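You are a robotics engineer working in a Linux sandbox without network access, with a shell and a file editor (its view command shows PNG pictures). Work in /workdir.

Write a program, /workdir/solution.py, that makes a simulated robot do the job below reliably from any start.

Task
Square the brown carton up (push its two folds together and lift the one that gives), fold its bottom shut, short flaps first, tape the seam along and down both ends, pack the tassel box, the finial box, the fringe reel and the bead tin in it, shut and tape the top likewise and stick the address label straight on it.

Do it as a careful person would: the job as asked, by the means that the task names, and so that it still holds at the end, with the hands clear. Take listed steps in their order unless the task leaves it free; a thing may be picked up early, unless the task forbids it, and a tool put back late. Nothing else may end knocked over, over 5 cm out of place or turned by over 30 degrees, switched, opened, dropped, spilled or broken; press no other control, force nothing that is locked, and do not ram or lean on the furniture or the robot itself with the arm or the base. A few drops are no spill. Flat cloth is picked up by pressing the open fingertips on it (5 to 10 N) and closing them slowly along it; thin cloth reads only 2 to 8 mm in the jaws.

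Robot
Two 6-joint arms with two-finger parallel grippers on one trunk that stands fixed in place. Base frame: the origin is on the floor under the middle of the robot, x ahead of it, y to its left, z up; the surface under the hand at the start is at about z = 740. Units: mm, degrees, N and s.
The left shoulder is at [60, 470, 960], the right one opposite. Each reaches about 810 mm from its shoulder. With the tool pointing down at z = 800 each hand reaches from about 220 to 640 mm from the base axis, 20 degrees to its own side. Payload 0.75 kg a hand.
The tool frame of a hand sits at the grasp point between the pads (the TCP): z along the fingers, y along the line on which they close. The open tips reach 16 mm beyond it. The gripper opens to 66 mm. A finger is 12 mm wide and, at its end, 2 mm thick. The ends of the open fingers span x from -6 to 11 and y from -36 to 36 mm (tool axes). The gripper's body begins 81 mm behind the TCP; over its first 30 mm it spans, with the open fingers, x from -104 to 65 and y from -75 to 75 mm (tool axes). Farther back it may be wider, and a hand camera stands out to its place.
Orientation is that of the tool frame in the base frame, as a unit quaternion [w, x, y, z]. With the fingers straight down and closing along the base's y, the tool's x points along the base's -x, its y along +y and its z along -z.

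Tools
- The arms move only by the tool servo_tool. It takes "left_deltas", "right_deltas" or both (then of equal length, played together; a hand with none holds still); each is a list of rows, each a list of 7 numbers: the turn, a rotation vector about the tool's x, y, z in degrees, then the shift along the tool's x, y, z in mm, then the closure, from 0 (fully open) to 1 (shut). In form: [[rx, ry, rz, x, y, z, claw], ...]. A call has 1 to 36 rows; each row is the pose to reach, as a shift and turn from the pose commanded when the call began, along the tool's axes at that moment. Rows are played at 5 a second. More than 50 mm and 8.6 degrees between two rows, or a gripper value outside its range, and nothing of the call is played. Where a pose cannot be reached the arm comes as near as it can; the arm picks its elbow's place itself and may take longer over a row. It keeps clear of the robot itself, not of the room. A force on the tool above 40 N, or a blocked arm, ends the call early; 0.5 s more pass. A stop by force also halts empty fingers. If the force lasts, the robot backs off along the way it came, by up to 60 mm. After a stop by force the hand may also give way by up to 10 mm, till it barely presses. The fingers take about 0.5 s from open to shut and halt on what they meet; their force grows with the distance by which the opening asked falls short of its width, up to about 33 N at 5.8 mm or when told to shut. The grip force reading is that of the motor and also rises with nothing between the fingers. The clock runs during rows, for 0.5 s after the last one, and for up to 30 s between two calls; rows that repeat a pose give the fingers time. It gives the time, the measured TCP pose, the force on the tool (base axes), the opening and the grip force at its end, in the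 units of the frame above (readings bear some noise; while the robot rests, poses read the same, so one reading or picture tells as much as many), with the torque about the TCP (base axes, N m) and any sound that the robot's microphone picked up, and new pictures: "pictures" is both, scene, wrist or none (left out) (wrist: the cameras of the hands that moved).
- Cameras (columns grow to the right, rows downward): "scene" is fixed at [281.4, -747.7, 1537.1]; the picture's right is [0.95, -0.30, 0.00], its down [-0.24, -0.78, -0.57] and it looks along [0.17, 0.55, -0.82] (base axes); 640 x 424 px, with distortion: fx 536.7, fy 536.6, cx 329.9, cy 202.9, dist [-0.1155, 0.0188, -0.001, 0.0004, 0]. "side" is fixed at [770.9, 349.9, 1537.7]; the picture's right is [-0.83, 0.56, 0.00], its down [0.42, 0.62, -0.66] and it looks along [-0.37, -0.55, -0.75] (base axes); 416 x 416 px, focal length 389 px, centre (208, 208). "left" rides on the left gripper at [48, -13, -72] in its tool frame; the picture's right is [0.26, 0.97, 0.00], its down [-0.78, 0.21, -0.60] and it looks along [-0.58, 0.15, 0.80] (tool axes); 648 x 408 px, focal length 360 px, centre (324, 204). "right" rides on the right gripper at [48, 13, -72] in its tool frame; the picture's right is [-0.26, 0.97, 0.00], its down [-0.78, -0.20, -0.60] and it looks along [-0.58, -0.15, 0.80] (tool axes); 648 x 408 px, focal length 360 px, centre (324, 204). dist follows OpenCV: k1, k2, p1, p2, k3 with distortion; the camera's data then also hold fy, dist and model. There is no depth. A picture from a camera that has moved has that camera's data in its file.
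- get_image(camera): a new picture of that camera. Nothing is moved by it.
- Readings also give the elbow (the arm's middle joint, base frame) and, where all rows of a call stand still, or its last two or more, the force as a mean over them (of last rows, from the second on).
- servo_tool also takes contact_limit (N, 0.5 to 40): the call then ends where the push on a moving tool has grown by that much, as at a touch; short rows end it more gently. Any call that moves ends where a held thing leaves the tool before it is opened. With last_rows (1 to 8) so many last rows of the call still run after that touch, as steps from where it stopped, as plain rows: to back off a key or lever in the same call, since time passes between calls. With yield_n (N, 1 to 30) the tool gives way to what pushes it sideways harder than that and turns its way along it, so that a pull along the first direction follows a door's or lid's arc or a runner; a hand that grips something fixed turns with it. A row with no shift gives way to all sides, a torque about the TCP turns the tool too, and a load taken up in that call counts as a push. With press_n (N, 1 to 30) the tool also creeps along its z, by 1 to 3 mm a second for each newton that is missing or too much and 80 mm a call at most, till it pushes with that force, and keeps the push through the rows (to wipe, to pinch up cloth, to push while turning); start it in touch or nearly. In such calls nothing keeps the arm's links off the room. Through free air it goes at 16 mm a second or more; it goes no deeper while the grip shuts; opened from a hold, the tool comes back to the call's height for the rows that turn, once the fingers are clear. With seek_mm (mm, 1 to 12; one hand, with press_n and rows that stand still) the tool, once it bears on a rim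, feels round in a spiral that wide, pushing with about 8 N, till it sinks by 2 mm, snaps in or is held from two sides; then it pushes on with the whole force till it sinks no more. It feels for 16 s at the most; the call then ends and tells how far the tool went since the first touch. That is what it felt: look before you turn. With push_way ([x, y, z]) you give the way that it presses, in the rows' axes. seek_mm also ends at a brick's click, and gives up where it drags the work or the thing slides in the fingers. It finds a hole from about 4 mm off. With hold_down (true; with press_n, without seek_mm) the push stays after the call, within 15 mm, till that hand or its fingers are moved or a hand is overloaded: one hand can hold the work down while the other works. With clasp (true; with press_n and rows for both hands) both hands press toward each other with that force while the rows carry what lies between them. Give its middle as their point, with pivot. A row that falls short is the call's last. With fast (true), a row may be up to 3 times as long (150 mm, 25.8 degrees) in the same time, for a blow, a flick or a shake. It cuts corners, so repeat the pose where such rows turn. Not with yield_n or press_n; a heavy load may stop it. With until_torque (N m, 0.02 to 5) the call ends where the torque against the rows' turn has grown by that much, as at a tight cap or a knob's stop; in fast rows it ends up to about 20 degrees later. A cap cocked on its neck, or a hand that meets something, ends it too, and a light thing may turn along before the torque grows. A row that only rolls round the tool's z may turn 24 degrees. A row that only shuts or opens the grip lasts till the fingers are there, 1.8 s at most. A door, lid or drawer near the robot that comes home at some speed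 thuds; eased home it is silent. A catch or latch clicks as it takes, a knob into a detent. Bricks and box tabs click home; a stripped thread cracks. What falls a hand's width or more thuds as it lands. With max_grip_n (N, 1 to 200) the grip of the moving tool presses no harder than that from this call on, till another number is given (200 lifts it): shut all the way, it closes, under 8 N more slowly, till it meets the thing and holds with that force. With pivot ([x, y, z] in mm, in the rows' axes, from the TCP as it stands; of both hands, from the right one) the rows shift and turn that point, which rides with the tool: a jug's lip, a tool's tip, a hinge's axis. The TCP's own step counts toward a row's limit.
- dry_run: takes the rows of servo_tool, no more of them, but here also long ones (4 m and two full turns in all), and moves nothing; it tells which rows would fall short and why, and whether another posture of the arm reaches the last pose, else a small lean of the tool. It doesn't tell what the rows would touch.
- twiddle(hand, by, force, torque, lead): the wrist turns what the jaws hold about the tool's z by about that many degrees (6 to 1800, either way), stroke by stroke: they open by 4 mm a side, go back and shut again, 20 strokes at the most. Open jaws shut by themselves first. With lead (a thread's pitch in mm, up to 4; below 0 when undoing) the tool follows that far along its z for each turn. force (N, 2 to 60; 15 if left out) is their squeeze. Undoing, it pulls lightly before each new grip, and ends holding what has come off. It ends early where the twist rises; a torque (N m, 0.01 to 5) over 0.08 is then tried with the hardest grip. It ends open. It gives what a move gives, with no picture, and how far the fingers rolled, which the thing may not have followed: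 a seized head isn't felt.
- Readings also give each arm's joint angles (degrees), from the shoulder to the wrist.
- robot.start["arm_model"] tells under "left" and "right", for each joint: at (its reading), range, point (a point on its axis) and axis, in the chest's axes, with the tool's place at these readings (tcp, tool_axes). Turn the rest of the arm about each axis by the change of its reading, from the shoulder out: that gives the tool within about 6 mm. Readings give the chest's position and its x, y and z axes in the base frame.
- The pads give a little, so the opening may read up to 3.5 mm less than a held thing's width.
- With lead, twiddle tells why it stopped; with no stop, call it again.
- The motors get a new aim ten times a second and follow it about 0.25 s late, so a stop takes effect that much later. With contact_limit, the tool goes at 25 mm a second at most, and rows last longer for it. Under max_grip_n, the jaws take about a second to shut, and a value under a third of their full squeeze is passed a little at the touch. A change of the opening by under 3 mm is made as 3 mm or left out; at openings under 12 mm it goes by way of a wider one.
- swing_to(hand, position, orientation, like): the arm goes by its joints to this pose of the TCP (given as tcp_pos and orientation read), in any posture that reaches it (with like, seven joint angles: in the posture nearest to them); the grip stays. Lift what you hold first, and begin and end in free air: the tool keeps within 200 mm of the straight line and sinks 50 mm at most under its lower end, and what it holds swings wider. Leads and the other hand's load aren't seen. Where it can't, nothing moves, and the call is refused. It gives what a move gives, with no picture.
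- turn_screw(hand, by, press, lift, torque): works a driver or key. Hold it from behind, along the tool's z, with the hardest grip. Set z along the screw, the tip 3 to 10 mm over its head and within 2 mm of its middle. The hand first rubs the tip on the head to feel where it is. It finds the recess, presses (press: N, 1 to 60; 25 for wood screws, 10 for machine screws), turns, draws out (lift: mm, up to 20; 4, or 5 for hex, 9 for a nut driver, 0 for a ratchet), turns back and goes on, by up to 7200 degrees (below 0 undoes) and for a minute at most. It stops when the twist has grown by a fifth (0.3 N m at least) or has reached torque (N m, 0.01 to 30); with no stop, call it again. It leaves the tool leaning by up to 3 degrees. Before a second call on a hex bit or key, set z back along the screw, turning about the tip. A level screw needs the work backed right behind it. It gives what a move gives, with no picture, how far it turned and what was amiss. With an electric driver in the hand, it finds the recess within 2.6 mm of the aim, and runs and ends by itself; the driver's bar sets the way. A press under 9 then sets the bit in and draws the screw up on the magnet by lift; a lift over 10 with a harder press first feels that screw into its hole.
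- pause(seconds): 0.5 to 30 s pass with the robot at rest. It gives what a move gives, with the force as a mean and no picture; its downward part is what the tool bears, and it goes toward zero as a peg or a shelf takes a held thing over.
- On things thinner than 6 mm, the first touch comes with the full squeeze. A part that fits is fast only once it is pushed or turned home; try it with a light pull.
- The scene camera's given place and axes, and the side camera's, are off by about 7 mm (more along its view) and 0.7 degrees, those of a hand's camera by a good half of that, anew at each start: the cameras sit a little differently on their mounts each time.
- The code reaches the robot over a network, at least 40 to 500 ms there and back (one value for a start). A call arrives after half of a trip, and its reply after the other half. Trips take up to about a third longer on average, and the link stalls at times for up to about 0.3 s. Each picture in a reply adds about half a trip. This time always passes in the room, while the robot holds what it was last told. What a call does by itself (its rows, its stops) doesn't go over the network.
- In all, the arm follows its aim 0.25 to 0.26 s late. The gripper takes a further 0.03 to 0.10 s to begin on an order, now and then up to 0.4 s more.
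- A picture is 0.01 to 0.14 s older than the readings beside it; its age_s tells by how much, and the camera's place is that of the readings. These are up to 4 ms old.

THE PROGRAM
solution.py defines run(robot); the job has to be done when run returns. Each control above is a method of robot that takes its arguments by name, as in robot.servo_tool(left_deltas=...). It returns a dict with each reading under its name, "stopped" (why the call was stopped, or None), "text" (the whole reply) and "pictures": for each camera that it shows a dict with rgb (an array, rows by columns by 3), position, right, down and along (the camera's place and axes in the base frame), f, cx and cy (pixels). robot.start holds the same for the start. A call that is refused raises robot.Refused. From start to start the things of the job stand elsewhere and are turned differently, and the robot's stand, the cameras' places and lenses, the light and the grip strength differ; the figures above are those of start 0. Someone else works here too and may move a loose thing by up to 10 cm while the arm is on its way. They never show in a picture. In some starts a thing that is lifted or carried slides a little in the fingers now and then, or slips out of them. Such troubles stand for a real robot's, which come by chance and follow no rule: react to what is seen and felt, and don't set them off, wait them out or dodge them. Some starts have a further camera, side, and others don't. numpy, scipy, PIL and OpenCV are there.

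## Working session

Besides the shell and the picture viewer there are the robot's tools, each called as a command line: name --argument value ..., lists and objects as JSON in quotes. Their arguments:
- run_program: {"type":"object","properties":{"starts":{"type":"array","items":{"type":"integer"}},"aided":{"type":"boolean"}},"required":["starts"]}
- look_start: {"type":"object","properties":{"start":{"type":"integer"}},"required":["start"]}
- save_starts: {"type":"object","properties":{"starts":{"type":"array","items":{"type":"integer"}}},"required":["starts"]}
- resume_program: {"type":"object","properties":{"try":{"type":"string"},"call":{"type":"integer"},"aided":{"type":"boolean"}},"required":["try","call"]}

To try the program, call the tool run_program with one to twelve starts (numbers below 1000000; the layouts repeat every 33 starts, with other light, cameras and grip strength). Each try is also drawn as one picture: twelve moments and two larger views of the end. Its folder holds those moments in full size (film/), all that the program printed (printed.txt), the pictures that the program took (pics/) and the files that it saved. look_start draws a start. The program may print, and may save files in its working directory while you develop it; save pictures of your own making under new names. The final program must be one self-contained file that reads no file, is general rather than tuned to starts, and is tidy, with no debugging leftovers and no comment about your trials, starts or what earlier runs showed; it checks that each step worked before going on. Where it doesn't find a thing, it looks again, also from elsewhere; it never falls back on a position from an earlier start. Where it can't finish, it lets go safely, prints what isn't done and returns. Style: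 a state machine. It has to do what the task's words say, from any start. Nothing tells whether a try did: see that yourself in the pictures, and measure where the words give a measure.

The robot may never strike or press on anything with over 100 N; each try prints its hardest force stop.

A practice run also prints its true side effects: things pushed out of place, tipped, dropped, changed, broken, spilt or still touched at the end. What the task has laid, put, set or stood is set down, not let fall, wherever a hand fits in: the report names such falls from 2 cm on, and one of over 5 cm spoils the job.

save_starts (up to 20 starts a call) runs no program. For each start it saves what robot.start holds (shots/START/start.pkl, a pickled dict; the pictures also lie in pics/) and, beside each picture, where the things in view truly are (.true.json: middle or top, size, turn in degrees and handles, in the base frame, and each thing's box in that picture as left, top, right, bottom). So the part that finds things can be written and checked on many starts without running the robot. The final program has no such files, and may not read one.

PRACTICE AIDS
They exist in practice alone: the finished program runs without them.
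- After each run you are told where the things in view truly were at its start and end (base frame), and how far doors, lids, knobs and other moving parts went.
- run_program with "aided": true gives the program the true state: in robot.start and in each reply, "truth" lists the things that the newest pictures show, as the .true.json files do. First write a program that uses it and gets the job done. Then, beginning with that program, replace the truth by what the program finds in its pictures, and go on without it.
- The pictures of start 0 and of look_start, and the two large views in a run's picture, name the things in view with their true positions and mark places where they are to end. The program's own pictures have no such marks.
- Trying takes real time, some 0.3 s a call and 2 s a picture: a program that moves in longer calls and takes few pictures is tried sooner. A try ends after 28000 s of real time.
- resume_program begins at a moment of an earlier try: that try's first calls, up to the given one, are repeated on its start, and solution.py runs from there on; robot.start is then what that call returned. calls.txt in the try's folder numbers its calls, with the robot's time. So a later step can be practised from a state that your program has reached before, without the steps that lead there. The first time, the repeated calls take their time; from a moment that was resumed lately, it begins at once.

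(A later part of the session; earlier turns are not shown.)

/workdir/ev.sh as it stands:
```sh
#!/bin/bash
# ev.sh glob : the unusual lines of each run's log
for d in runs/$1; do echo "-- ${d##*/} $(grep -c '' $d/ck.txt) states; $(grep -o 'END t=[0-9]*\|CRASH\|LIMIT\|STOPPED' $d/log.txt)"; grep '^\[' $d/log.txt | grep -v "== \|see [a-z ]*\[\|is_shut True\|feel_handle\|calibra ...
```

run_program --starts '[149,150,151,152,153,154,155,156,157,158,159,160]'

```text
start 149: the program ran to its end; ended at 786 s after 334 calls; force stops 0; side effects: none; picture: runs/092_start149/film.png
truly, at the start (base frame, mm): brown carton middle [425.0, -108.0, 742.0], turned -88.0 degrees; tassel box middle [306.0, 80.0, 755.0], turned -57.0 degrees; brown carton inside top [381.0, -110.0, 828.0], turned -88.0 degrees; finial box middle [469.0, 182.0, 757.0], turned -80.0 degrees; fringe reel middle [482.0, 82.0, 759.0], turned 108.0 degrees; bead tin middle [311.0, 283.0, 757.0], turned -62.0 degrees; address label middle [579.0, 127.0, 815.0], turned -79.0 degrees; brown carton left bottom flap middle [334.0, -76.0, 749.0], turned to 0.0 degrees (shut 90.0, open 0.0); brown carton front bottom flap middle [332.0, -112.0, 742.0], turned to 0.0 degrees (shut 90.0, open 0.0); brown carton left wall middle [424.0, -73.0, 749.0], turned to 2.0 degrees (shut 90.0, open 0.0); brown carton back bottom flap middle [338.0, -281.0, 752.0], turned to 0.0 degrees (shut 90.0, open 0.0); brown carton back wall middle [432.0, -278.0, 752.0], turned to 178.0 degrees (shut 90.0, open 0.0); brown carton left top flap middle [514.0, -69.0, 749.0], turned to 0.0 degrees (shut 90.0, open 0.0); brown carton front top flap middle [519.0, -104.0, 742.0], turned to 0.0 degrees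 (shut 90.0, open 0.0); brown carton right bottom flap middle [344.0, -316.0, 745.0], turned to -0.0 degrees (shut 90.0, open 0.0); brown carton right wall middle [433.0, -313.0, 745.0], turned to 2.0 degrees (shut 90.0, open 0.0)
truly, at the end (base frame, mm): brown carton middle [460.0, -95.0, 792.0], turned -42.0 degrees; tassel box middle [436.0, -125.0, 762.0], turned -47.0 degrees; brown carton inside top [402.0, -160.0, 748.0], turned -42.0 degrees; finial box middle [376.0, -188.0, 763.0], turned -41.0 degrees; fringe reel middle [431.0, -121.0, 796.0], turned 116.0 degrees; bead tin middle [372.0, -187.0, 797.0], turned -118.0 degrees; address label middle [417.0, -123.0, 845.0], turned -132.0 degrees; brown carton right top flap middle [460.0, -210.0, 839.0], turned to 90.0 degrees (shut 90.0, open 0.0); brown carton back top flap middle [370.0, -190.0, 843.0], turned to 90.3 degrees (shut 90.0, open 0.0); brown carton back wall middle [341.0, -222.0, 792.0], turned to 88.8 degrees (shut 90.0, open 0.0); brown carton right wall middle [491.0, -240.0, 792.0], turned to 91.2 degrees (shut 90.0, open 0.0); red tape gun middle [544.0, -543.0, 769.0], turned -17.0 degrees; brown carton front top flap middle [431.0, -128.0, 843.0], turned to 90.3 degrees (shut 90.0, open 0.0); brown carton left top flap middle [341.0, -107.0, 838.0], turned to 91.3 degrees (shut 90.0, open 0.0); brown carton back bottom flap middle [370.0, -190.0, 742.0], turned to 90.0 degrees (shut 90.0, open 0.0); label feeder middle [605.0, 132.0, 777.0], turned -79.0 degrees
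truly, parts that move: brown carton left bottom flap turns from 90 (shut) to 0 (open) degrees: 0 at the start, 0 to 167.8 on the way, 89.7 at the end; brown carton front bottom flap turns from 90 (shut) to 0 (open) degrees: 0 at the start, 0 to 90.3 on the way, 90 at the end; brown carton left wall turns from 90 (shut) to 0 (open) degrees: 2 at the start, 2 to 135 on the way, 91.2 at the end; brown carton back bottom flap turns from 90 (shut) to 0 (open) degrees: 0 at the start, 0 to 90.3 on the way, 90 at the end; brown carton back wall turns from 90 (shut) to 0 (open) degrees: 178 at the start, 45 to 178 on the way, 88.8 at the end; brown carton left top flap turns from 90 (shut) to 0 (open) degrees: 0 at the start, 0 to 167.5 on the way, 91.3 at the end; brown carton front top flap turns from 90 (shut) to 0 (open) degrees: 0 at the start, 0 to 90.3 on the way, 90.3 at the end; brown carton right bottom flap turns from 90 (shut) to 0 (open) degrees: -0 at the start, -0 to 159 on the way, 89.7 at the end

start 150: the program ran to its end; ended at 874 s after 355 calls; force stops 0; side effects: none; picture: runs/092_start150/film.png
truly, at the start (base frame, mm): brown carton middle [435.0, -115.0, 742.0], turned -90.0 degrees; tassel box middle [305.0, 103.0, 755.0], turned 164.0 degrees; brown carton inside top [390.0, -115.0, 828.0], turned -90.0 degrees; finial box middle [437.0, 223.0, 757.0], turned -154.0 degrees; fringe reel middle [431.0, 52.0, 759.0], turned 13.0 degrees; bead tin middle [343.0, 252.0, 757.0], turned -142.0 degrees; address label middle [540.0, 130.0, 815.0], turned -90.0 degrees; brown carton left bottom flap middle [345.0, -80.0, 749.0], turned to 0.0 degrees (shut 90.0, open 0.0); brown carton front bottom flap middle [341.0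, -115.0, 742.0], turned to 0.0 degrees (shut 90.0, open 0.0); brown carton left wall middle [435.0, -80.0, 749.0], turned to 2.0 degrees (shut 90.0, open 0.0); brown carton back bottom flap middle [341.0, -285.0, 752.0], turned to 0.0 degrees (shut 90.0, open 0.0); label feeder middle [566.0, 130.0, 777.0], turned -90.0 degrees; brown carton back wall middle [435.0, -285.0, 752.0], turned to 178.0 degrees (shut 90.0, open 0.0); brown carton right bottom flap middle [345.0, -320.0, 745.0], turned to -0.0 degrees (shut 90.0, open 0.0); brown carton left top flap middle [525.0, -80.0, 749.0], turned to 0.0 degrees (shut 90.0, open 0.0); brown carton front top flap middle [529.0, -115.0, 742.0], turned to 0.0 degrees (shut 90.0, open 0.0)
truly, at the end (base frame, mm): brown carton middle [457.0, -94.0, 792.0], turned -42.0 degrees; tassel box middle [430.0, -128.0, 762.0], turned 129.0 degrees; brown carton inside top [399.0, -159.0, 748.0], turned -42.0 degrees; finial box middle [373.0, -186.0, 763.0], turned 134.0 degrees; fringe reel middle [432.0, -124.0, 796.0], turned 9.0 degrees; bead tin middle [367.0, -186.0, 797.0], turned 150.0 degrees; address label middle [416.0, -122.0, 845.0], turned -132.0 degrees; red tape gun middle [461.0, -537.0, 769.0], turned 4.0 degrees; brown carton right top flap middle [457.0, -209.0, 839.0], turned to 90.1 degrees (shut 90.0, open 0.0); brown carton back top flap middle [367.0, -188.0, 843.0], turned to 90.3 degrees (shut 90.0, open 0.0); brown carton back wall middle [338.0, -220.0, 792.0], turned to 88.7 degrees (shut 90.0, open 0.0); brown carton right wall middle [488.0, -239.0, 792.0], turned to 91.3 degrees (shut 90.0, open 0.0); brown carton front top flap middle [428.0, -126.0, 843.0], turned to 90.3 degrees (shut 90.0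, open 0.0); label feeder middle [566.0, 130.0, 777.0], turned -90.0 degrees; brown carton left top flap middle [338.0, -105.0, 838.0], turned to 91.5 degrees (shut 90.0, open 0.0); brown carton back bottom flap middle [367.0, -188.0, 742.0], turned to 90.0 degrees (shut 90.0, open 0.0)
truly, parts that move: brown carton left bottom flap turns from 90 (shut) to 0 (open) degrees: 0 at the start, 0 to 167.5 on the way, 89.7 at the end; brown carton front bottom flap turns from 90 (shut) to 0 (open) degrees: 0 at the start, 0 to 90.3 on the way, 90 at the end; brown carton left wall turns from 90 (shut) to 0 (open) degrees: 2 at the start, 2 to 135 on the way, 91.3 at the end; brown carton back bottom flap turns from 90 (shut) to 0 (open) degrees: 0 at the start, 0 to 90.3 on the way, 90 at the end; brown carton back wall turns from 90 (shut) to 0 (open) degrees: 178 at the start, 45 to 178 on the way, 88.7 at the end; brown carton right bottom flap turns from 90 (shut) to 0 (open) degrees: -0 at the start, -0 to 158.9 on the way, 89.7 at the end; brown carton left top flap turns from 90 (shut) to 0 (open) degrees: 0 at the start, 0 to 167.1 on the way, 91.5 at the end; brown carton front top flap turns from 90 (shut) to 0 (open) degrees: 0 at the start, 0 to 90.3 on the way, 90.3 at the end

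start 151: the program ran to its end; ended at 784 s after 341 calls; force stops 0; side effects: none; picture: runs/092_start151/film.png
truly, at the start (base frame, mm): brown carton middle [414.0, -144.0, 742.0], turned -70.0 degrees; tassel box middle [308.0, 151.0, 755.0], turned 73.0 degrees; brown carton inside top [372.0, -159.0, 828.0], turned -70.0 degrees; finial box middle [297.0, 273.0, 757.0], turned 95.0 degrees; fringe reel middle [405.0, 111.0, 759.0], turned 97.0 degrees; bead tin middle [457.0, 207.0, 757.0], turned -106.0 degrees; address label middle [568.0, 132.0, 815.0], turned -108.0 degrees; brown carton left bottom flap middle [318.0, -141.0, 749.0], turned to 0.0 degrees (shut 90.0, open 0.0); brown carton left wall middle [402.0, -111.0, 749.0], turned to 2.0 degrees (shut 90.0, open 0.0); brown carton front bottom flap middle [326.0, -176.0, 742.0], turned to 0.0 degrees (shut 90.0, open 0.0); brown carton left top flap middle [487.0, -80.0, 749.0], turned to 0.0 degrees (shut 90.0, open 0.0); label feeder middle [593.0, 124.0, 777.0], turned -108.0 degrees; brown carton front top flap middle [503.0, -112.0, 742.0], turned to 0.0 degrees (shut 90.0, open 0.0); brown carton back bottom flap middle [384.0, -335.0, 752.0], turned to 0.0 degrees (shut 90.0, open 0.0); brown carton back wall middle [472.0, -303.0, 752.0], turned to 178.0 degrees (shut 90.0, open 0.0); brown carton right bottom flap middle [400.0, -367.0, 745.0], turned to -0.0 degrees (shut 90.0, open 0.0)
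truly, at the end (base frame, mm): brown carton middle [440.0, -106.0, 792.0], turned -50.0 degrees; tassel box middle [400.0, -138.0, 762.0], turned 129.0 degrees; brown carton inside top [374.0, -162.0, 748.0], turned -50.0 degrees; finial box middle [342.0, -189.0, 763.0], turned 132.0 degrees; fringe reel middle [406.0, -131.0, 796.0], turned 142.0 degrees; bead tin middle [342.0, -182.0, 797.0], turned -125.0 degrees; address label middle [391.0, -129.0, 845.0], turned -140.0 degrees; red tape gun middle [438.0, -533.0, 769.0], turned 5.0 degrees; brown carton right top flap middle [424.0, -220.0, 839.0], turned to 90.0 degrees (shut 90.0, open 0.0); brown carton back top flap middle [338.0, -187.0, 843.0], turned to 90.3 degrees (shut 90.0, open 0.0); brown carton right wall middle [451.0, -253.0, 792.0], turned to 91.1 degrees (shut 90.0, open 0.0); brown carton back wall middle [305.0, -215.0, 792.0], turned to 88.9 degrees (shut 90.0, open 0.0); brown carton front top flap middle [407.0, -134.0, 843.0], turned to 90.3 degrees (shut 90.0, open 0.0); brown carton right bottom flap middle [424.0, -220.0, 745.0], turned to 89.7 degrees (shut 90.0, open 0.0); brown carton left top flap middle [321.0, -101.0, 838.0], turned to 91.2 degrees (shut 90.0, open 0.0); brown carton back bottom flap middle [338.0, -187.0, 742.0], turned to 90.0 degrees (shut 90.0, open 0.0)
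truly, parts that move: brown carton left bottom flap turns from 90 (shut) to 0 (open) degrees: 0 at the start, 0 to 167.4 on the way, 89.7 at the end; brown carton left wall turns from 90 (shut) to 0 (open) degrees: 2 at the start, 2 to 135 on the way, 91.1 at the end; brown carton front bottom flap turns from 90 (shut) to 0 (open) degrees: 0 at the start, 0 to 90.3 on the way, 90 at the end; brown carton left top flap turns from 90 (shut) to 0 (open) degrees: 0 at the start, 0 to 167.3 on the way, 91.2 at the end; brown carton front top flap turns from 90 (shut) to 0 (open) degrees: 0 at the start, 0 to 90.3 on the way, 90.3 at the end; brown carton back bottom flap turns from 90 (shut) to 0 (open) degrees: 0 at the start, 0 to 90.3 on the way, 90 at the end; brown carton back wall turns from 90 (shut) to 0 (open) degrees: 178 at the start, 45 to 178 on the way, 88.9 at the end; brown carton right bottom flap turns from 90 (shut) to 0 (open) degrees: -0 at the start, -0 to 158.7 on the way, 89.7 at the end

start 152: the program ran to its end; ended at 915 s after 397 calls; force stops 0; side effects: none; picture: runs/092_start152/film.png
truly, at the start (base frame, mm): brown carton middle [394.0, -109.0, 742.0], turned -94.0 degrees; tassel box middle [310.0, 131.0, 755.0], turned 99.0 degrees; brown carton inside top [349.0, -106.0, 828.0], turned -94.0 degrees; finial box middle [355.0, 305.0, 757.0], turned 37.0 degrees; fringe reel middle [401.0, 105.0, 759.0], turned -123.0 degrees; bead tin middle [222.0, 140.0, 757.0], turned 107.0 degrees; address label middle [522.0, 163.0, 815.0], turned -76.0 degrees; brown carton left bottom flap middle [306.0, -68.0, 749.0], turned to 0.0 degrees (shut 90.0, open 0.0); brown carton left wall middle [396.0, -74.0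, 749.0], turned to 2.0 degrees (shut 90.0, open 0.0); brown carton front bottom flap middle [300.0, -103.0, 742.0], turned to 0.0 degrees (shut 90.0, open 0.0); brown carton left top flap middle [485.0, -79.0, 749.0], turned to 0.0 degrees (shut 90.0, open 0.0); brown carton front top flap middle [487.0, -114.0, 742.0], turned to 0.0 degrees (shut 90.0, open 0.0); brown carton back bottom flap middle [289.0, -272.0, 752.0], turned to 0.0 degrees (shut 90.0, open 0.0); brown carton back wall middle [383.0, -278.0, 752.0], turned to 178.0 degrees (shut 90.0, open 0.0); brown carton right bottom flap middle [291.0, -308.0, 745.0], turned to -0.0 degrees (shut 90.0, open 0.0); brown carton right wall middle [381.0, -313.0, 745.0], turned to 2.0 degrees (shut 90.0, open 0.0)
truly, at the end (base frame, mm): brown carton middle [437.0, -83.0, 792.0], turned -48.0 degrees; tassel box middle [400.0, -119.0, 762.0], turned 127.0 degrees; brown carton inside top [373.0, -141.0, 748.0], turned -48.0 degrees; finial box middle [341.0, -168.0, 763.0], turned -51.0 degrees; fringe reel middle [405.0, -108.0, 796.0], turned -124.0 degrees; bead tin middle [339.0, -163.0, 797.0], turned -135.0 degrees; address label middle [393.0, -107.0, 845.0], turned -139.0 degrees; red tape gun middle [411.0, -497.0, 769.0], turned 27.0 degrees; brown carton right top flap middle [425.0, -197.0, 839.0], turned to 90.0 degrees (shut 90.0, open 0.0); brown carton back top flap middle [338.0, -167.0, 843.0], turned to 90.2 degrees (shut 90.0, open 0.0); brown carton right wall middle [453.0, -230.0, 792.0], turned to 91.2 degrees (shut 90.0, open 0.0); brown carton back wall middle [306.0, -196.0, 792.0], turned to 88.8 degrees (shut 90.0, open 0.0); label feeder middle [548.0, 169.0, 777.0], turned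 -76.0 degrees; brown carton front top flap middle [405.0, -112.0, 843.0], turned to 90.3 degrees (shut 90.0, open 0.0); brown carton right bottom flap middle [425.0, -197.0, 745.0], turned to 89.7 degrees (shut 90.0, open 0.0); brown carton left top flap middle [318.0, -81.0, 838.0], turned to 91.1 degrees (shut 90.0, open 0.0)
truly, parts that move: brown carton left bottom flap turns from 90 (shut) to 0 (open) degrees: 0 at the start, 0 to 167.4 on the way, 89.7 at the end; brown carton left wall turns from 90 (shut) to 0 (open) degrees: 2 at the start, 2 to 135 on the way, 91.2 at the end; brown carton front bottom flap turns from 90 (shut) to 0 (open) degrees: 0 at the start, 0 to 90.3 on the way, 90 at the end; brown carton left top flap turns from 90 (shut) to 0 (open) degrees: 0 at the start, 0 to 166.9 on the way, 91.1 at the end; brown carton front top flap turns from 90 (shut) to 0 (open) degrees: 0 at the start, 0 to 90.3 on the way, 90.3 at the end; brown carton back bottom flap turns from 90 (shut) to 0 (open) degrees: 0 at the start, 0 to 90.3 on the way, 90 at the end; brown carton back wall turns from 90 (shut) to 0 (open) degrees: 178 at the start, 45 to 178 on the way, 88.8 at the end; brown carton right bottom flap turns from 90 (shut) to 0 (open) degrees: -0 at the start, -0 to 158.9 on the way, 89.7 at the end

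start 153: the program ran to its end; ended at 1074 s after 397 calls; force stops 0; side effects: none; picture: runs/092_start153/film.png
truly, at the start (base frame, mm): brown carton middle [438.0, -93.0, 742.0], turned -85.0 degrees; tassel box middle [400.0, 104.0, 755.0], turned -61.0 degrees; brown carton inside top [394.0, -97.0, 828.0], turned -85.0 degrees; finial box middle [382.0, 303.0, 757.0], turned -83.0 degrees; fringe reel middle [528.0, 102.0, 759.0], turned -174.0 degrees; bead tin middle [487.0, 220.0, 757.0], turned 124.0 degrees; address label middle [598.0, 219.0, 815.0], turned -76.0 degrees; brown carton front bottom flap middle [345.0, -102.0, 742.0], turned to 0.0 degrees (shut 90.0, open 0.0); brown carton left bottom flap middle [345.0, -66.0, 749.0], turned to 0.0 degrees (shut 90.0, open 0.0); brown carton left wall middle [435.0, -58.0, 749.0], turned to 2.0 degrees (shut 90.0, open 0.0); brown carton back bottom flap middle [361.0, -271.0, 752.0], turned to 0.0 degrees (shut 90.0, open 0.0); brown carton back wall middle [454.0, -262.0, 752.0], turned to 178.0 degrees (shut 90.0, open 0.0); brown carton front top flap middle [532.0, -84.0, 742.0], turned to 0.0 degrees (shut 90.0, open 0.0); brown carton left top flap middle [524.0, -50.0, 749.0], turned to 0.0 degrees (shut 90.0, open 0.0); brown carton right bottom flap middle [368.0, -306.0, 745.0], turned to -0.0 degrees (shut 90.0, open 0.0); brown carton right wall middle [457.0, -297.0, 745.0], turned to 2.0 degrees (shut 90.0, open 0.0)
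truly, at the end (base frame, mm): brown carton middle [455.0, -87.0, 792.0], turned -41.0 degrees; tassel box middle [428.0, -119.0, 762.0], turned -46.0 degrees; brown carton inside top [399.0, -152.0, 748.0], turned -41.0 degrees; fringe reel middle [430.0, -114.0, 796.0], turned 177.0 degrees; bead tin middle [374.0, -180.0, 797.0], turned 111.0 degrees; address label middle [412.0, -114.0, 845.0], turned -132.0 degrees; brown carton back top flap middle [365.0, -181.0, 843.0], turned to 90.3 degrees (shut 90.0, open 0.0); brown carton right top flap middle [457.0, -200.0, 839.0], turned to 90.0 degrees (shut 90.0, open 0.0); brown carton back wall middle [337.0, -214.0, 792.0], turned to 88.0 degrees (shut 90.0, open 0.0); red tape gun middle [547.0, -457.0, 769.0], turned 14.0 degrees; brown carton right wall middle [488.0, -230.0, 792.0], turned to 92.0 degrees (shut 90.0, open 0.0); brown carton front top flap middle [427.0, -119.0, 843.0], turned to 90.3 degrees (shut 90.0, open 0.0); label feeder middle [624.0, 225.0, 777.0], turned -76.0 degrees; brown carton left top flap middle [336.0, -100.0, 837.0], turned to 92.5 degrees (shut 90.0, open 0.0); brown carton right bottom flap middle [457.0, -200.0, 745.0], turned to 89.7 degrees (shut 90.0, open 0.0); brown carton back bottom flap middle [365.0, -181.0, 742.0], turned to 90.0 degrees (shut 90.0, open 0.0)
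truly, parts that move: brown carton front bottom flap turns from 90 (shut) to 0 (open) degrees: 0 at the start, 0 to 90.3 on the way, 90 at the end; brown carton left bottom flap turns from 90 (shut) to 0 (open) degrees: 0 at the start, 0 to 167.8 on the way, 89.7 at the end; brown carton left wall turns from 90 (shut) to 0 (open) degrees: 2 at the start, 2 to 135 on the way, 92 at the end; brown carton back bottom flap turns from 90 (shut) to 0 (open) degrees: 0 at the start, 0 to 90.4 on the way, 90 at the end; brown carton back wall turns from 90 (shut) to 0 (open) degrees: 178 at the start, 45 to 178 on the way, 88 at the end; brown carton front top flap turns from 90 (shut) to 0 (open) degrees: 0 at the start, 0 to 90.3 on the way, 90.3 at the end; brown carton left top flap turns from 90 (shut) to 0 (open) degrees: 0 at the start, 0 to 167.7 on the way, 92.5 at the end; brown carton right bottom flap turns from 90 (shut) to 0 (open) degrees: -0 at the start, -0 to 159.3 on the way, 89.7 at the end

start 154: the program ran to its end; ended at 993 s after 380 calls; force stops 0; side effects: none; picture: runs/092_start154/film.png
truly, at the start (base frame, mm): tassel box middle [344.0, 185.0, 755.0], turned -87.0 degrees; brown carton inside top [444.0, -203.0, 828.0], turned -90.0 degrees; finial box middle [306.0, -26.0, 757.0], turned -134.0 degrees; fringe reel middle [427.0, 154.0, 759.0], turned 146.0 degrees; bead tin middle [440.0, -11.0, 757.0], turned -25.0 degrees; address label middle [552.0, 68.0, 815.0], turned -64.0 degrees; brown carton left bottom flap middle [398.0, -168.0, 749.0], turned to 0.0 degrees (shut 90.0, open 0.0); brown carton front bottom flap middle [394.0, -204.0, 742.0], turned to 0.0 degrees (shut 90.0, open 0.0);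 brown carton left wall middle [488.0, -168.0, 749.0], turned to 2.0 degrees (shut 90.0, open 0.0); brown carton back bottom flap middle [395.0, -373.0, 752.0], turned to 0.0 degrees (shut 90.0, open 0.0); label feeder middle [575.0, 79.0, 777.0], turned -64.0 degrees; brown carton right bottom flap middle [399.0, -409.0, 745.0], turned to -0.0 degrees (shut 90.0, open 0.0); brown carton left top flap middle [578.0, -168.0, 749.0], turned to 0.0 degrees (shut 90.0, open 0.0); brown carton back wall middle [489.0, -373.0, 752.0], turned to 178.0 degrees (shut 90.0, open 0.0); brown carton front top flap middle [582.0, -203.0, 742.0], turned to 0.0 degrees (shut 90.0, open 0.0)
truly, at the end (base frame, mm): brown carton middle [454.0, -142.0, 792.0], turned -49.0 degrees; tassel box middle [419.0, -174.0, 762.0], turned -50.0 degrees; brown carton inside top [389.0, -200.0, 748.0], turned -49.0 degrees; fringe reel middle [423.0, -171.0, 796.0], turned 125.0 degrees; address label middle [412.0, -162.0, 845.0], turned -139.0 degrees; red tape gun middle [443.0, -561.0, 769.0], turned -9.0 degrees; brown carton right top flap middle [441.0, -256.0, 839.0], turned to 90.0 degrees (shut 90.0, open 0.0); brown carton back top flap middle [353.0, -225.0, 843.0], turned to 90.3 degrees (shut 90.0, open 0.0); brown carton right wall middle [468.0, -289.0, 792.0], turned to 91.7 degrees (shut 90.0, open 0.0); brown carton back wall middle [321.0, -253.0, 792.0], turned to 88.3 degrees (shut 90.0, open 0.0); brown carton front top flap middle [422.0, -171.0, 843.0], turned to 90.3 degrees (shut 90.0, open 0.0); brown carton left top flap middle [335.0, -139.0, 838.0], turned to 91.9 degrees (shut 90.0, open 0.0); brown carton back bottom flap middle [353.0, -225.0, 742.0], turned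 to 90.0 degrees (shut 90.0, open 0.0)
truly, parts that move: brown carton left bottom flap turns from 90 (shut) to 0 (open) degrees: 0 at the start, 0 to 167.3 on the way, 89.7 at the end; brown carton front bottom flap turns from 90 (shut) to 0 (open) degrees: 0 at the start, 0 to 90.3 on the way, 90 at the end; brown carton left wall turns from 90 (shut) to 0 (open) degrees: 2 at the start, 2 to 135 on the way, 91.7 at the end; brown carton back bottom flap turns from 90 (shut) to 0 (open) degrees: 0 at the start, 0 to 90.3 on the way, 90 at the end; brown carton right bottom flap turns from 90 (shut) to 0 (open) degrees: -0 at the start, -0 to 159.2 on the way, 89.7 at the end; brown carton left top flap turns from 90 (shut) to 0 (open) degrees: 0 at the start, 0 to 166.9 on the way, 91.9 at the end; brown carton back wall turns from 90 (shut) to 0 (open) degrees: 178 at the start, 45 to 178 on the way, 88.3 at the end; brown carton front top flap turns from 90 (shut) to 0 (open) degrees: 0 at the start, 0 to 90.3 on the way, 90.3 at the end

start 155: the program ran to its end; ended at 931 s after 375 calls; force stops 0; side effects: none; picture: runs/092_start155/film.png
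truly, at the start (base frame, mm): tassel box middle [335.0, -30.0, 755.0], turned -139.0 degrees; brown carton inside top [457.0, -227.0, 828.0], turned -117.0 degrees; finial box middle [332.0, 206.0, 757.0], turned 67.0 degrees; fringe reel middle [471.0, -45.0, 759.0], turned -34.0 degrees; bead tin middle [544.0, 176.0, 757.0], turned 83.0 degrees; address label middle [597.0, 9.0, 815.0], turned -109.0 degrees; brown carton front bottom flap middle [413.0, -204.0, 742.0], turned to 0.0 degrees (shut 90.0, open 0.0); brown carton left bottom flap middle [432.0, -175.0, 749.0], turned to 0.0 degrees (shut 90.0, open 0.0); brown carton left wall middle [512.0, -215.0, 749.0], turned to 2.0 degrees (shut 90.0, open 0.0); brown carton back bottom flap middle [336.0, -356.0, 752.0], turned to 0.0 degrees (shut 90.0, open 0.0); brown carton back wall middle [420.0, -398.0, 752.0], turned to 178.0 degrees (shut 90.0, open 0.0); brown carton front top flap middle [580.0, -289.0, 742.0], turned to 0.0 degrees (shut 90.0, open 0.0); brown carton left top flap middle [593.0, -256.0, 749.0], turned to 0.0 degrees (shut 90.0, open 0.0); brown carton back top flap middle [504.0, -441.0, 752.0], turned to 0.0 degrees (shut 90.0, open 0.0); label feeder middle [622.0, 0.0, 777.0], turned -109.0 degrees; leaflet middle [802.0, -323.0, 873.0], turned -96.0 degrees
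truly, at the end (base frame, mm): brown carton middle [457.0, -93.0, 792.0], turned -39.0 degrees; tassel box middle [422.0, -133.0, 762.0], turned -41.0 degrees; finial box middle [374.0, -187.0, 764.0], turned -41.0 degrees; fringe reel middle [431.0, -123.0, 796.0], turned 2.0 degrees; bead tin middle [379.0, -189.0, 799.0], turned 71.0 degrees; address label middle [416.0, -121.0, 845.0], turned -130.0 degrees; brown carton back top flap middle [370.0, -190.0, 843.0], turned to 90.3 degrees (shut 90.0, open 0.0); brown carton right top flap middle [461.0, -207.0, 839.0], turned to 90.0 degrees (shut 90.0, open 0.0); brown carton back wall middle [342.0, -223.0, 792.0], turned to 88.2 degrees (shut 90.0, open 0.0); brown carton right wall middle [494.0, -236.0, 792.0], turned to 91.8 degrees (shut 90.0, open 0.0); brown carton front top flap middle [429.0, -126.0, 843.0], turned to 90.3 degrees (shut 90.0, open 0.0); red tape gun middle [500.0, -676.0, 769.0], turned 13.0 degrees; brown carton left top flap middle [338.0, -109.0, 838.0], turned to 92.1 degrees (shut 90.0, open 0.0); brown carton back bottom flap middle [370.0, -190.0, 742.0], turned to 90.0 degrees (shut 90.0, open 0.0)
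truly, parts that move: brown carton front bottom flap turns from 90 (shut) to 0 (open) degrees: 0 at the start, 0 to 90.3 on the way, 90 at the end; brown carton left bottom flap turns from 90 (shut) to 0 (open) degrees: 0 at the start, 0 to 167.5 on the way, 89.7 at the end; brown carton left wall turns from 90 (shut) to 0 (open) degrees: 2 at the start, 2 to 135 on the way, 91.8 at the end; brown carton back bottom flap turns from 90 (shut) to 0 (open) degrees: 0 at the start, 0 to 90.3 on the way, 90 at the end; brown carton back wall turns from 90 (shut) to 0 (open) degrees: 178 at the start, 45 to 178 on the way, 88.2 at the end; brown carton front top flap turns from 90 (shut) to 0 (open) degrees: 0 at the start, 0 to 90.3 on the way, 90.3 at the end; brown carton left top flap turns from 90 (shut) to 0 (open) degrees: 0 at the start, 0 to 167.5 on the way, 92.1 at the end; brown carton back top flap turns from 90 (shut) to 0 (open) degrees: 0 at the start, -5.1 to 90.3 on the way, 90.3 at the end

start 156: the program ran to its end; ended at 866 s after 370 calls; force stops 0; side effects: none; picture: runs/092_start156/film.png
truly, at the start (base frame, mm): brown carton middle [428.0, -124.0, 742.0], turned -53.0 degrees; tassel box middle [323.0, 69.0, 755.0], turned -7.0 degrees; brown carton inside top [392.0, -151.0, 828.0], turned -53.0 degrees; finial box middle [342.0, 225.0, 757.0], turned -44.0 degrees; fringe reel middle [454.0, 134.0, 759.0], turned 110.0 degrees; bead tin middle [508.0, 231.0, 757.0], turned 77.0 degrees; address label middle [566.0, 109.0, 815.0], turned -112.0 degrees; brown carton left bottom flap middle [334.0, -150.0, 749.0], turned to 0.0 degrees (shut 90.0, open 0.0); brown carton left wall middle [407.0, -96.0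, 749.0], turned to 2.0 degrees (shut 90.0, open 0.0); brown carton front bottom flap middle [352.0, -180.0, 742.0], turned to 0.0 degrees (shut 90.0, open 0.0); brown carton left top flap middle [479.0, -42.0, 749.0], turned to 0.0 degrees (shut 90.0, open 0.0); brown carton front top flap middle [503.0, -68.0, 742.0], turned to 0.0 degrees (shut 90.0, open 0.0); brown carton back bottom flap middle [454.0, -317.0, 752.0], turned to 0.0 degrees (shut 90.0, open 0.0); brown carton back wall middle [529.0, -260.0, 752.0], turned to 178.0 degrees (shut 90.0, open 0.0); label feeder middle [590.0, 99.0, 777.0], turned -112.0 degrees; brown carton right bottom flap middle [478.0, -342.0, 745.0], turned to -0.0 degrees (shut 90.0, open 0.0)
truly, at the end (base frame, mm): brown carton middle [449.0, -94.0, 792.0], turned -45.0 degrees; tassel box middle [413.0, -130.0, 762.0], turned -46.0 degrees; brown carton inside top [388.0, -155.0, 748.0], turned -45.0 degrees; finial box middle [361.0, -184.0, 763.0], turned -44.0 degrees; fringe reel middle [424.0, -121.0, 796.0], turned 94.0 degrees; bead tin middle [358.0, -179.0, 797.0], turned 62.0 degrees; address label middle [407.0, -117.0, 845.0], turned -135.0 degrees; brown carton right top flap middle [443.0, -208.0, 839.0], turned to 90.0 degrees (shut 90.0, open 0.0); brown carton back top flap middle [354.0, -183.0, 843.0], turned to 90.3 degrees (shut 90.0, open 0.0); red tape gun middle [504.0, -502.0, 769.0], turned 11.0 degrees; brown carton back wall middle [324.0, -214.0, 792.0], turned to 88.5 degrees (shut 90.0, open 0.0); brown carton right wall middle [473.0, -240.0, 792.0], turned to 91.5 degrees (shut 90.0, open 0.0); brown carton front top flap middle [419.0, -124.0, 843.0], turned to 90.3 degrees (shut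 90.0, open 0.0); brown carton left top flap middle [330.0, -99.0, 838.0], turned to 91.5 degrees (shut 90.0, open 0.0); brown carton back bottom flap middle [354.0, -183.0, 742.0], turned to 90.0 degrees (shut 90.0, open 0.0)
truly, parts that move: brown carton left bottom flap turns from 90 (shut) to 0 (open) degrees: 0 at the start, 0 to 168.1 on the way, 89.7 at the end; brown carton left wall turns from 90 (shut) to 0 (open) degrees: 2 at the start, 2 to 135 on the way, 91.5 at the end; brown carton front bottom flap turns from 90 (shut) to 0 (open) degrees: 0 at the start, 0 to 90.3 on the way, 90 at the end; brown carton left top flap turns from 90 (shut) to 0 (open) degrees: 0 at the start, 0 to 167.7 on the way, 91.5 at the end; brown carton front top flap turns from 90 (shut) to 0 (open) degrees: 0 at the start, 0 to 90.3 on the way, 90.3 at the end; brown carton back bottom flap turns from 90 (shut) to 0 (open) degrees: 0 at the start, 0 to 90.3 on the way, 90 at the end; brown carton back wall turns from 90 (shut) to 0 (open) degrees: 178 at the start, 45 to 178 on the way, 88.5 at the end; brown carton right bottom flap turns from 90 (shut) to 0 (open) degrees: -0 at the start, -0 to 159.7 on the way, 89.7 at the end

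start 157: the program ran to its end; ended at 937 s after 381 calls; force stops 0; side effects: none; picture: runs/092_start157/film.png
truly, at the start (base frame, mm): brown carton middle [499.0, -219.0, 742.0], turned -82.0 degrees; tassel box middle [427.0, -44.0, 755.0], turned 4.0 degrees; brown carton inside top [455.0, -225.0, 828.0], turned -82.0 degrees; finial box middle [363.0, 68.0, 757.0], turned -5.0 degrees; fringe reel middle [467.0, 58.0, 759.0], turned -42.0 degrees; bead tin middle [448.0, 163.0, 757.0], turned 58.0 degrees; address label middle [568.0, 107.0, 815.0], turned -94.0 degrees; brown carton left bottom flap middle [405.0, -196.0, 749.0], turned to 0.0 degrees (shut 90.0, open 0.0); brown carton front bottom flap middle [406.0, -231.0, 742.0], turned to 0.0 degrees (shut 90.0, open 0.0); brown carton left wall middle [495.0, -184.0, 749.0], turned to 2.0 degrees (shut 90.0, open 0.0); brown carton back bottom flap middle [429.0, -400.0, 752.0], turned to 0.0 degrees (shut 90.0, open 0.0); brown carton back wall middle [522.0, -387.0, 752.0], turned to 178.0 degrees (shut 90.0, open 0.0); brown carton left top flap middle [584.0, -172.0, 749.0], turned to 0.0 degrees (shut 90.0, open 0.0); brown carton front top flap middle [592.0, -206.0, 742.0], turned to 0.0 degrees (shut 90.0, open 0.0); label feeder middle [594.0, 105.0, 777.0], turned -94.0 degrees; brown carton back top flap middle [615.0, -375.0, 752.0], turned to 0.0 degrees (shut 90.0, open 0.0)
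truly, at the end (base frame, mm): brown carton middle [449.0, -92.0, 792.0], turned -41.0 degrees; tassel box middle [417.0, -126.0, 762.0], turned 137.0 degrees; brown carton inside top [392.0, -158.0, 748.0], turned -41.0 degrees; finial box middle [363.0, -186.0, 763.0], turned -43.0 degrees; fringe reel middle [422.0, -120.0, 796.0], turned -59.0 degrees; bead tin middle [368.0, -188.0, 797.0], turned 61.0 degrees; address label middle [407.0, -119.0, 845.0], turned -131.0 degrees; brown carton back top flap middle [360.0, -188.0, 843.0], turned to 90.3 degrees (shut 90.0, open 0.0); brown carton right top flap middle [451.0, -207.0, 839.0], turned to 90.0 degrees (shut 90.0, open 0.0); brown carton back wall middle [332.0, -221.0, 792.0], turned to 88.3 degrees (shut 90.0, open 0.0); brown carton right wall middle [483.0, -236.0, 792.0], turned to 91.7 degrees (shut 90.0, open 0.0); brown carton front top flap middle [420.0, -125.0, 843.0], turned to 90.3 degrees (shut 90.0, open 0.0); brown carton left top flap middle [329.0, -106.0, 838.0], turned to 91.6 degrees (shut 90.0, open 0.0); brown carton back bottom flap middle [360.0, -188.0, 742.0], turned to 90.0 degrees (shut 90.0, open 0.0)
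truly, parts that move: brown carton left bottom flap turns from 90 (shut) to 0 (open) degrees: 0 at the start, 0 to 167.6 on the way, 89.7 at the end; brown carton front bottom flap turns from 90 (shut) to 0 (open) degrees: 0 at the start, 0 to 90.3 on the way, 90 at the end; brown carton left wall turns from 90 (shut) to 0 (open) degrees: 2 at the start, 2 to 135 on the way, 91.7 at the end; brown carton back bottom flap turns from 90 (shut) to 0 (open) degrees: 0 at the start, 0 to 90.3 on the way, 90 at the end; brown carton back wall turns from 90 (shut) to 0 (open) degrees: 178 at the start, 45 to 178 on the way, 88.3 at the end; brown carton left top flap turns from 90 (shut) to 0 (open) degrees: 0 at the start, 0 to 167.8 on the way, 91.6 at the end; brown carton front top flap turns from 90 (shut) to 0 (open) degrees: 0 at the start, -0.2 to 90.3 on the way, 90.3 at the end; brown carton back top flap turns from 90 (shut) to 0 (open) degrees: 0 at the start, -4.1 to 90.3 on the way, 90.3 at the end

start 158: the program ran to its end; ended at 835 s after 330 calls; force stops 0; side effects: none; picture: runs/092_start158/film.png
truly, at the start (base frame, mm): brown carton middle [427.0, -145.0, 742.0], turned -72.0 degrees; tassel box middle [332.0, 132.0, 755.0], turned 83.0 degrees; brown carton inside top [385.0, -159.0, 828.0], turned -72.0 degrees; finial box middle [415.0, 180.0, 757.0], turned -78.0 degrees; fringe reel middle [423.0, 72.0, 759.0], turned -78.0 degrees; bead tin middle [374.0, 295.0, 757.0], turned -62.0 degrees; address label middle [576.0, 162.0, 815.0], turned -78.0 degrees; brown carton left bottom flap middle [331.0, -139.0, 749.0], turned to 0.0 degrees (shut 90.0, open 0.0); brown carton front bottom flap middle [338.0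, -174.0, 742.0], turned to 0.0 degrees (shut 90.0, open 0.0); brown carton left wall middle [416.0, -112.0, 749.0], turned to 2.0 degrees (shut 90.0, open 0.0); brown carton back bottom flap middle [390.0, -336.0, 752.0], turned to 0.0 degrees (shut 90.0, open 0.0); brown carton left top flap middle [502.0, -84.0, 749.0], turned to 0.0 degrees (shut 90.0, open 0.0); brown carton back wall middle [479.0, -307.0, 752.0], turned to 178.0 degrees (shut 90.0, open 0.0); brown carton front top flap middle [516.0, -117.0, 742.0], turned to 0.0 degrees (shut 90.0, open 0.0); brown carton right bottom flap middle [404.0, -368.0, 745.0], turned to -0.0 degrees (shut 90.0, open 0.0); label feeder middle [601.0, 167.0, 777.0], turned -78.0 degrees
truly, at the end (base frame, mm): brown carton middle [460.0, -97.0, 792.0], turned -43.0 degrees; tassel box middle [435.0, -125.0, 762.0], turned 132.0 degrees; brown carton inside top [401.0, -160.0, 748.0], turned -43.0 degrees; finial box middle [374.0, -187.0, 763.0], turned -45.0 degrees; bead tin middle [375.0, -190.0, 797.0], turned -106.0 degrees; address label middle [417.0, -124.0, 845.0], turned -133.0 degrees; brown carton right top flap middle [458.0, -211.0, 839.0], turned to 90.0 degrees (shut 90.0, open 0.0); brown carton back top flap middle [368.0, -189.0, 843.0], turned to 90.3 degrees (shut 90.0, open 0.0); brown carton back wall middle [339.0, -221.0, 792.0], turned to 88.5 degrees (shut 90.0, open 0.0); brown carton right wall middle [489.0, -242.0, 792.0], turned to 91.5 degrees (shut 90.0, open 0.0); red tape gun middle [582.0, -532.0, 769.0], turned 15.0 degrees; brown carton front top flap middle [431.0, -128.0, 843.0], turned to 90.3 degrees (shut 90.0, open 0.0); label feeder middle [601.0, 167.0, 777.0], turned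 -78.0 degrees; brown carton left top flap middle [341.0, -106.0, 838.0], turned to 91.8 degrees (shut 90.0, open 0.0); brown carton back bottom flap middle [368.0, -189.0, 742.0], turned to 90.0 degrees (shut 90.0, open 0.0)
truly, parts that move: brown carton left bottom flap turns from 90 (shut) to 0 (open) degrees: 0 at the start, 0 to 167.9 on the way, 89.7 at the end; brown carton front bottom flap turns from 90 (shut) to 0 (open) degrees: 0 at the start, 0 to 90.3 on the way, 90 at the end; brown carton left wall turns from 90 (shut) to 0 (open) degrees: 2 at the start, 2 to 135 on the way, 91.5 at the end; brown carton back bottom flap turns from 90 (shut) to 0 (open) degrees: 0 at the start, 0 to 90.3 on the way, 90 at the end; brown carton left top flap turns from 90 (shut) to 0 (open) degrees: 0 at the start, 0 to 167.3 on the way, 91.8 at the end; brown carton back wall turns from 90 (shut) to 0 (open) degrees: 178 at the start, 45 to 178 on the way, 88.5 at the end; brown carton front top flap turns from 90 (shut) to 0 (open) degrees: 0 at the start, 0 to 90.3 on the way, 90.3 at the end; brown carton right bottom flap turns from 90 (shut) to 0 (open) degrees: -0 at the start, -0 to 159.1 on the way, 89.7 at the end

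start 159: the program ran to its end; ended at 921 s after 398 calls; force stops 0; side effects: none; picture: runs/092_start159/film.png
truly, at the start (base frame, mm): brown carton middle [485.0, -65.0, 742.0], turned -90.0 degrees; tassel box middle [370.0, 140.0, 755.0], turned -2.0 degrees; brown carton inside top [440.0, -65.0, 828.0], turned -90.0 degrees; finial box middle [375.0, 242.0, 757.0], turned 161.0 degrees; fringe reel middle [391.0, 317.0, 759.0], turned 93.0 degrees; bead tin middle [496.0, 156.0, 757.0], turned -42.0 degrees; address label middle [590.0, 180.0, 815.0], turned -90.0 degrees; brown carton left bottom flap middle [395.0, -30.0, 749.0], turned to 0.0 degrees (shut 90.0, open 0.0); brown carton front bottom flap middle [391.0, -65.0, 742.0], turned to 0.0 degrees (shut 90.0, open 0.0); label feeder middle [616.0, 180.0, 777.0], turned -90.0 degrees; brown carton back bottom flap middle [391.0, -235.0, 752.0], turned to 0.0 degrees (shut 90.0, open 0.0); brown carton left wall middle [485.0, -30.0, 749.0], turned to 2.0 degrees (shut 90.0, open 0.0); brown carton right bottom flap middle [395.0, -270.0, 745.0], turned to -0.0 degrees (shut 90.0, open 0.0); brown carton back wall middle [485.0, -235.0, 752.0], turned to 178.0 degrees (shut 90.0, open 0.0); brown carton right wall middle [485.0, -270.0, 745.0], turned to 2.0 degrees (shut 90.0, open 0.0); brown carton left top flap middle [575.0, -30.0, 749.0], turned to 0.0 degrees (shut 90.0, open 0.0)
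truly, at the end (base frame, mm): brown carton middle [459.0, -95.0, 792.0], turned -44.0 degrees; tassel box middle [425.0, -131.0, 762.0], turned -45.0 degrees; brown carton inside top [399.0, -158.0, 748.0], turned -44.0 degrees; finial box middle [371.0, -183.0, 764.0], turned 135.0 degrees; fringe reel middle [433.0, -122.0, 796.0], turned 36.0 degrees; bead tin middle [374.0, -182.0, 799.0], turned -72.0 degrees; address label middle [414.0, -122.0, 845.0], turned -134.0 degrees; brown carton right top flap middle [455.0, -210.0, 839.0], turned to 90.1 degrees (shut 90.0, open 0.0); brown carton back top flap middle [366.0, -187.0, 843.0], turned to 90.3 degrees (shut 90.0, open 0.0); red tape gun middle [512.0, -485.0, 769.0], turned 5.0 degrees; brown carton back wall middle [336.0, -218.0, 792.0], turned to 88.7 degrees (shut 90.0, open 0.0); brown carton right wall middle [486.0, -241.0, 792.0], turned to 91.3 degrees (shut 90.0, open 0.0); brown carton front top flap middle [429.0, -126.0, 843.0], turned to 90.3 degrees (shut 90.0, open 0.0); label feeder middle [616.0, 180.0, 777.0], turned -90.0 degrees; brown carton left top flap middle [339.0, -103.0, 838.0], turned to 91.3 degrees (shut 90.0, open 0.0); brown carton back bottom flap middle [366.0, -187.0, 742.0], turned to 90.0 degrees (shut 90.0, open 0.0)
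truly, parts that move: brown carton left bottom flap turns from 90 (shut) to 0 (open) degrees: 0 at the start, 0 to 167.6 on the way, 89.7 at the end; brown carton front bottom flap turns from 90 (shut) to 0 (open) degrees: 0 at the start, 0 to 90.3 on the way, 90 at the end; brown carton back bottom flap turns from 90 (shut) to 0 (open) degrees: 0 at the start, 0 to 90.3 on the way, 90 at the end; brown carton left wall turns from 90 (shut) to 0 (open) degrees: 2 at the start, 2 to 135 on the way, 91.3 at the end; brown carton right bottom flap turns from 90 (shut) to 0 (open) degrees: -0 at the start, -0 to 159.2 on the way, 89.7 at the end; brown carton back wall turns from 90 (shut) to 0 (open) degrees: 178 at the start, 45 to 178 on the way, 88.7 at the end; brown carton right wall turns from 90 (shut) to 0 (open) degrees: 2 at the start, 2 to 135 on the way, 91.3 at the end; brown carton left top flap turns from 90 (shut) to 0 (open) degrees: 0 at the start, 0 to 167.8 on the way, 91.3 at the end

start 160: the program ran to its end; ended at 860 s after 356 calls; force stops 0; side effects: none; picture: runs/092_start160/film.png
truly, at the start (base frame, mm): brown carton middle [403.0, -64.0, 742.0], turned -101.0 degrees; tassel box middle [431.0, 427.0, 755.0], turned -74.0 degrees; brown carton inside top [359.0, -55.0, 828.0], turned -101.0 degrees; finial box middle [323.0, 230.0, 757.0], turned 92.0 degrees; fringe reel middle [439.0, 157.0, 759.0], turned -64.0 degrees; bead tin middle [446.0, 308.0, 757.0], turned -159.0 degrees; address label middle [555.0, 231.0, 815.0], turned -110.0 degrees; brown carton left bottom flap middle [322.0, -12.0, 749.0], turned to 0.0 degrees (shut 90.0, open 0.0); brown carton front bottom flap middle [311.0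, -46.0, 742.0], turned to 0.0 degrees (shut 90.0, open 0.0); brown carton left wall middle [410.0, -30.0, 749.0], turned to 2.0 degrees (shut 90.0, open 0.0); brown carton back bottom flap middle [277.0, -212.0, 752.0], turned to 0.0 degrees (shut 90.0, open 0.0); brown carton left top flap middle [498.0, -48.0, 749.0], turned to 0.0 degrees (shut 90.0, open 0.0); brown carton back wall middle [369.0, -231.0, 752.0], turned to 178.0 degrees (shut 90.0, open 0.0); brown carton front top flap middle [495.0, -83.0, 742.0], turned to 0.0 degrees (shut 90.0, open 0.0); brown carton back top flap middle [461.0, -250.0, 752.0], turned to 0.0 degrees (shut 90.0, open 0.0); label feeder middle [579.0, 222.0, 777.0], turned -110.0 degrees
truly, at the end (base frame, mm): brown carton middle [448.0, -75.0, 792.0], turned -43.0 degrees; tassel box middle [412.0, -112.0, 762.0], turned -43.0 degrees; brown carton inside top [389.0, -138.0, 748.0], turned -43.0 degrees; finial box middle [362.0, -167.0, 763.0], turned 137.0 degrees; fringe reel middle [421.0, -98.0, 796.0], turned -150.0 degrees; bead tin middle [364.0, -163.0, 797.0], turned 174.0 degrees; address label middle [409.0, -97.0, 845.0], turned -132.0 degrees; red tape gun middle [419.0, -460.0, 769.0], turned 4.0 degrees; brown carton right top flap middle [446.0, -190.0, 839.0], turned to 90.0 degrees (shut 90.0, open 0.0); brown carton back top flap middle [356.0, -168.0, 843.0], turned to 90.3 degrees (shut 90.0, open 0.0); brown carton back wall middle [327.0, -199.0, 792.0], turned to 88.6 degrees (shut 90.0, open 0.0); brown carton right wall middle [477.0, -220.0, 792.0], turned to 91.4 degrees (shut 90.0, open 0.0); label feeder middle [579.0, 222.0, 777.0], turned -110.0 degrees; brown carton front top flap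 middle [418.0, -107.0, 843.0], turned to 90.3 degrees (shut 90.0, open 0.0); brown carton left top flap middle [329.0, -84.0, 838.0], turned to 91.4 degrees (shut 90.0, open 0.0); brown carton back bottom flap middle [356.0, -168.0, 742.0], turned to 90.0 degrees (shut 90.0, open 0.0)
truly, parts that move: brown carton left bottom flap turns from 90 (shut) to 0 (open) degrees: 0 at the start, 0 to 167.6 on the way, 89.7 at the end; brown carton front bottom flap turns from 90 (shut) to 0 (open) degrees: 0 at the start, 0 to 90.3 on the way, 90 at the end; brown carton left wall turns from 90 (shut) to 0 (open) degrees: 2 at the start, 2 to 135 on the way, 91.4 at the end; brown carton back bottom flap turns from 90 (shut) to 0 (open) degrees: 0 at the start, 0 to 90.3 on the way, 90 at the end; brown carton left top flap turns from 90 (shut) to 0 (open) degrees: 0 at the start, 0 to 167.2 on the way, 91.4 at the end; brown carton back wall turns from 90 (shut) to 0 (open) degrees: 178 at the start, 45 to 178 on the way, 88.6 at the end; brown carton front top flap turns from 90 (shut) to 0 (open) degrees: 0 at the start, 0 to 90.3 on the way, 90.3 at the end; brown carton back top flap turns from 90 (shut) to 0 (open) degrees: 0 at the start, -2.7 to 90.3 on the way, 90.3 at the end
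```

```bash
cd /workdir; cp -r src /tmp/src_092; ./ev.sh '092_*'
```

```text
-- 092_start149 32 states; END t=786
[167]    see carton NOT FOUND off None  cpu1.0 ? None
-- 092_start150 36 states; END t=874
[189]    see carton NOT FOUND off None  cpu1.0 ? None
[238]    see bead tin NOT FOUND off None  cpu0.7 
-- 092_start151 33 states; END t=784
[177]    see carton NOT FOUND off None  cpu1.0 ? None
-- 092_start152 36 states; END t=915
[179]    see carton NOT FOUND off None  cpu0.9 ? None
[309]     tape_seam False
-- 092_start153 36 states; END t=1074
[147]     tape_seam False
[232]    see carton NOT FOUND off None  cpu0.9 ? None
-- 092_start154 36 states; END t=993
[202]    see carton NOT FOUND off None  cpu0.8 ? None
[223]    see finial box NOT FOUND off None  cpu1.2 
-- 092_start155 42 states; END t=931
[207]    see carton NOT FOUND off None  cpu0.9 ? None
-- 092_start156 37 states; END t=866
[28] make_room: a fingertip has met something on its way down to the tassel box
[202]    see carton NOT FOUND off None  cpu0.9 ? None
-- 092_start157 38 states; END t=936
[212]    see carton NOT FOUND off None  cpu0.9 ? None
-- 092_start158 30 states; END t=835
[168]    see carton NOT FOUND off None  cpu0.9 ? None
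-- 092_start159 38 states; END t=921
[148]     tape_seam False
[230]    see carton NOT FOUND off None  cpu0.9 ? None
-- 092_start160 33 states; END t=860
[179]    see carton NOT FOUND off None  cpu0.8 ? None
```

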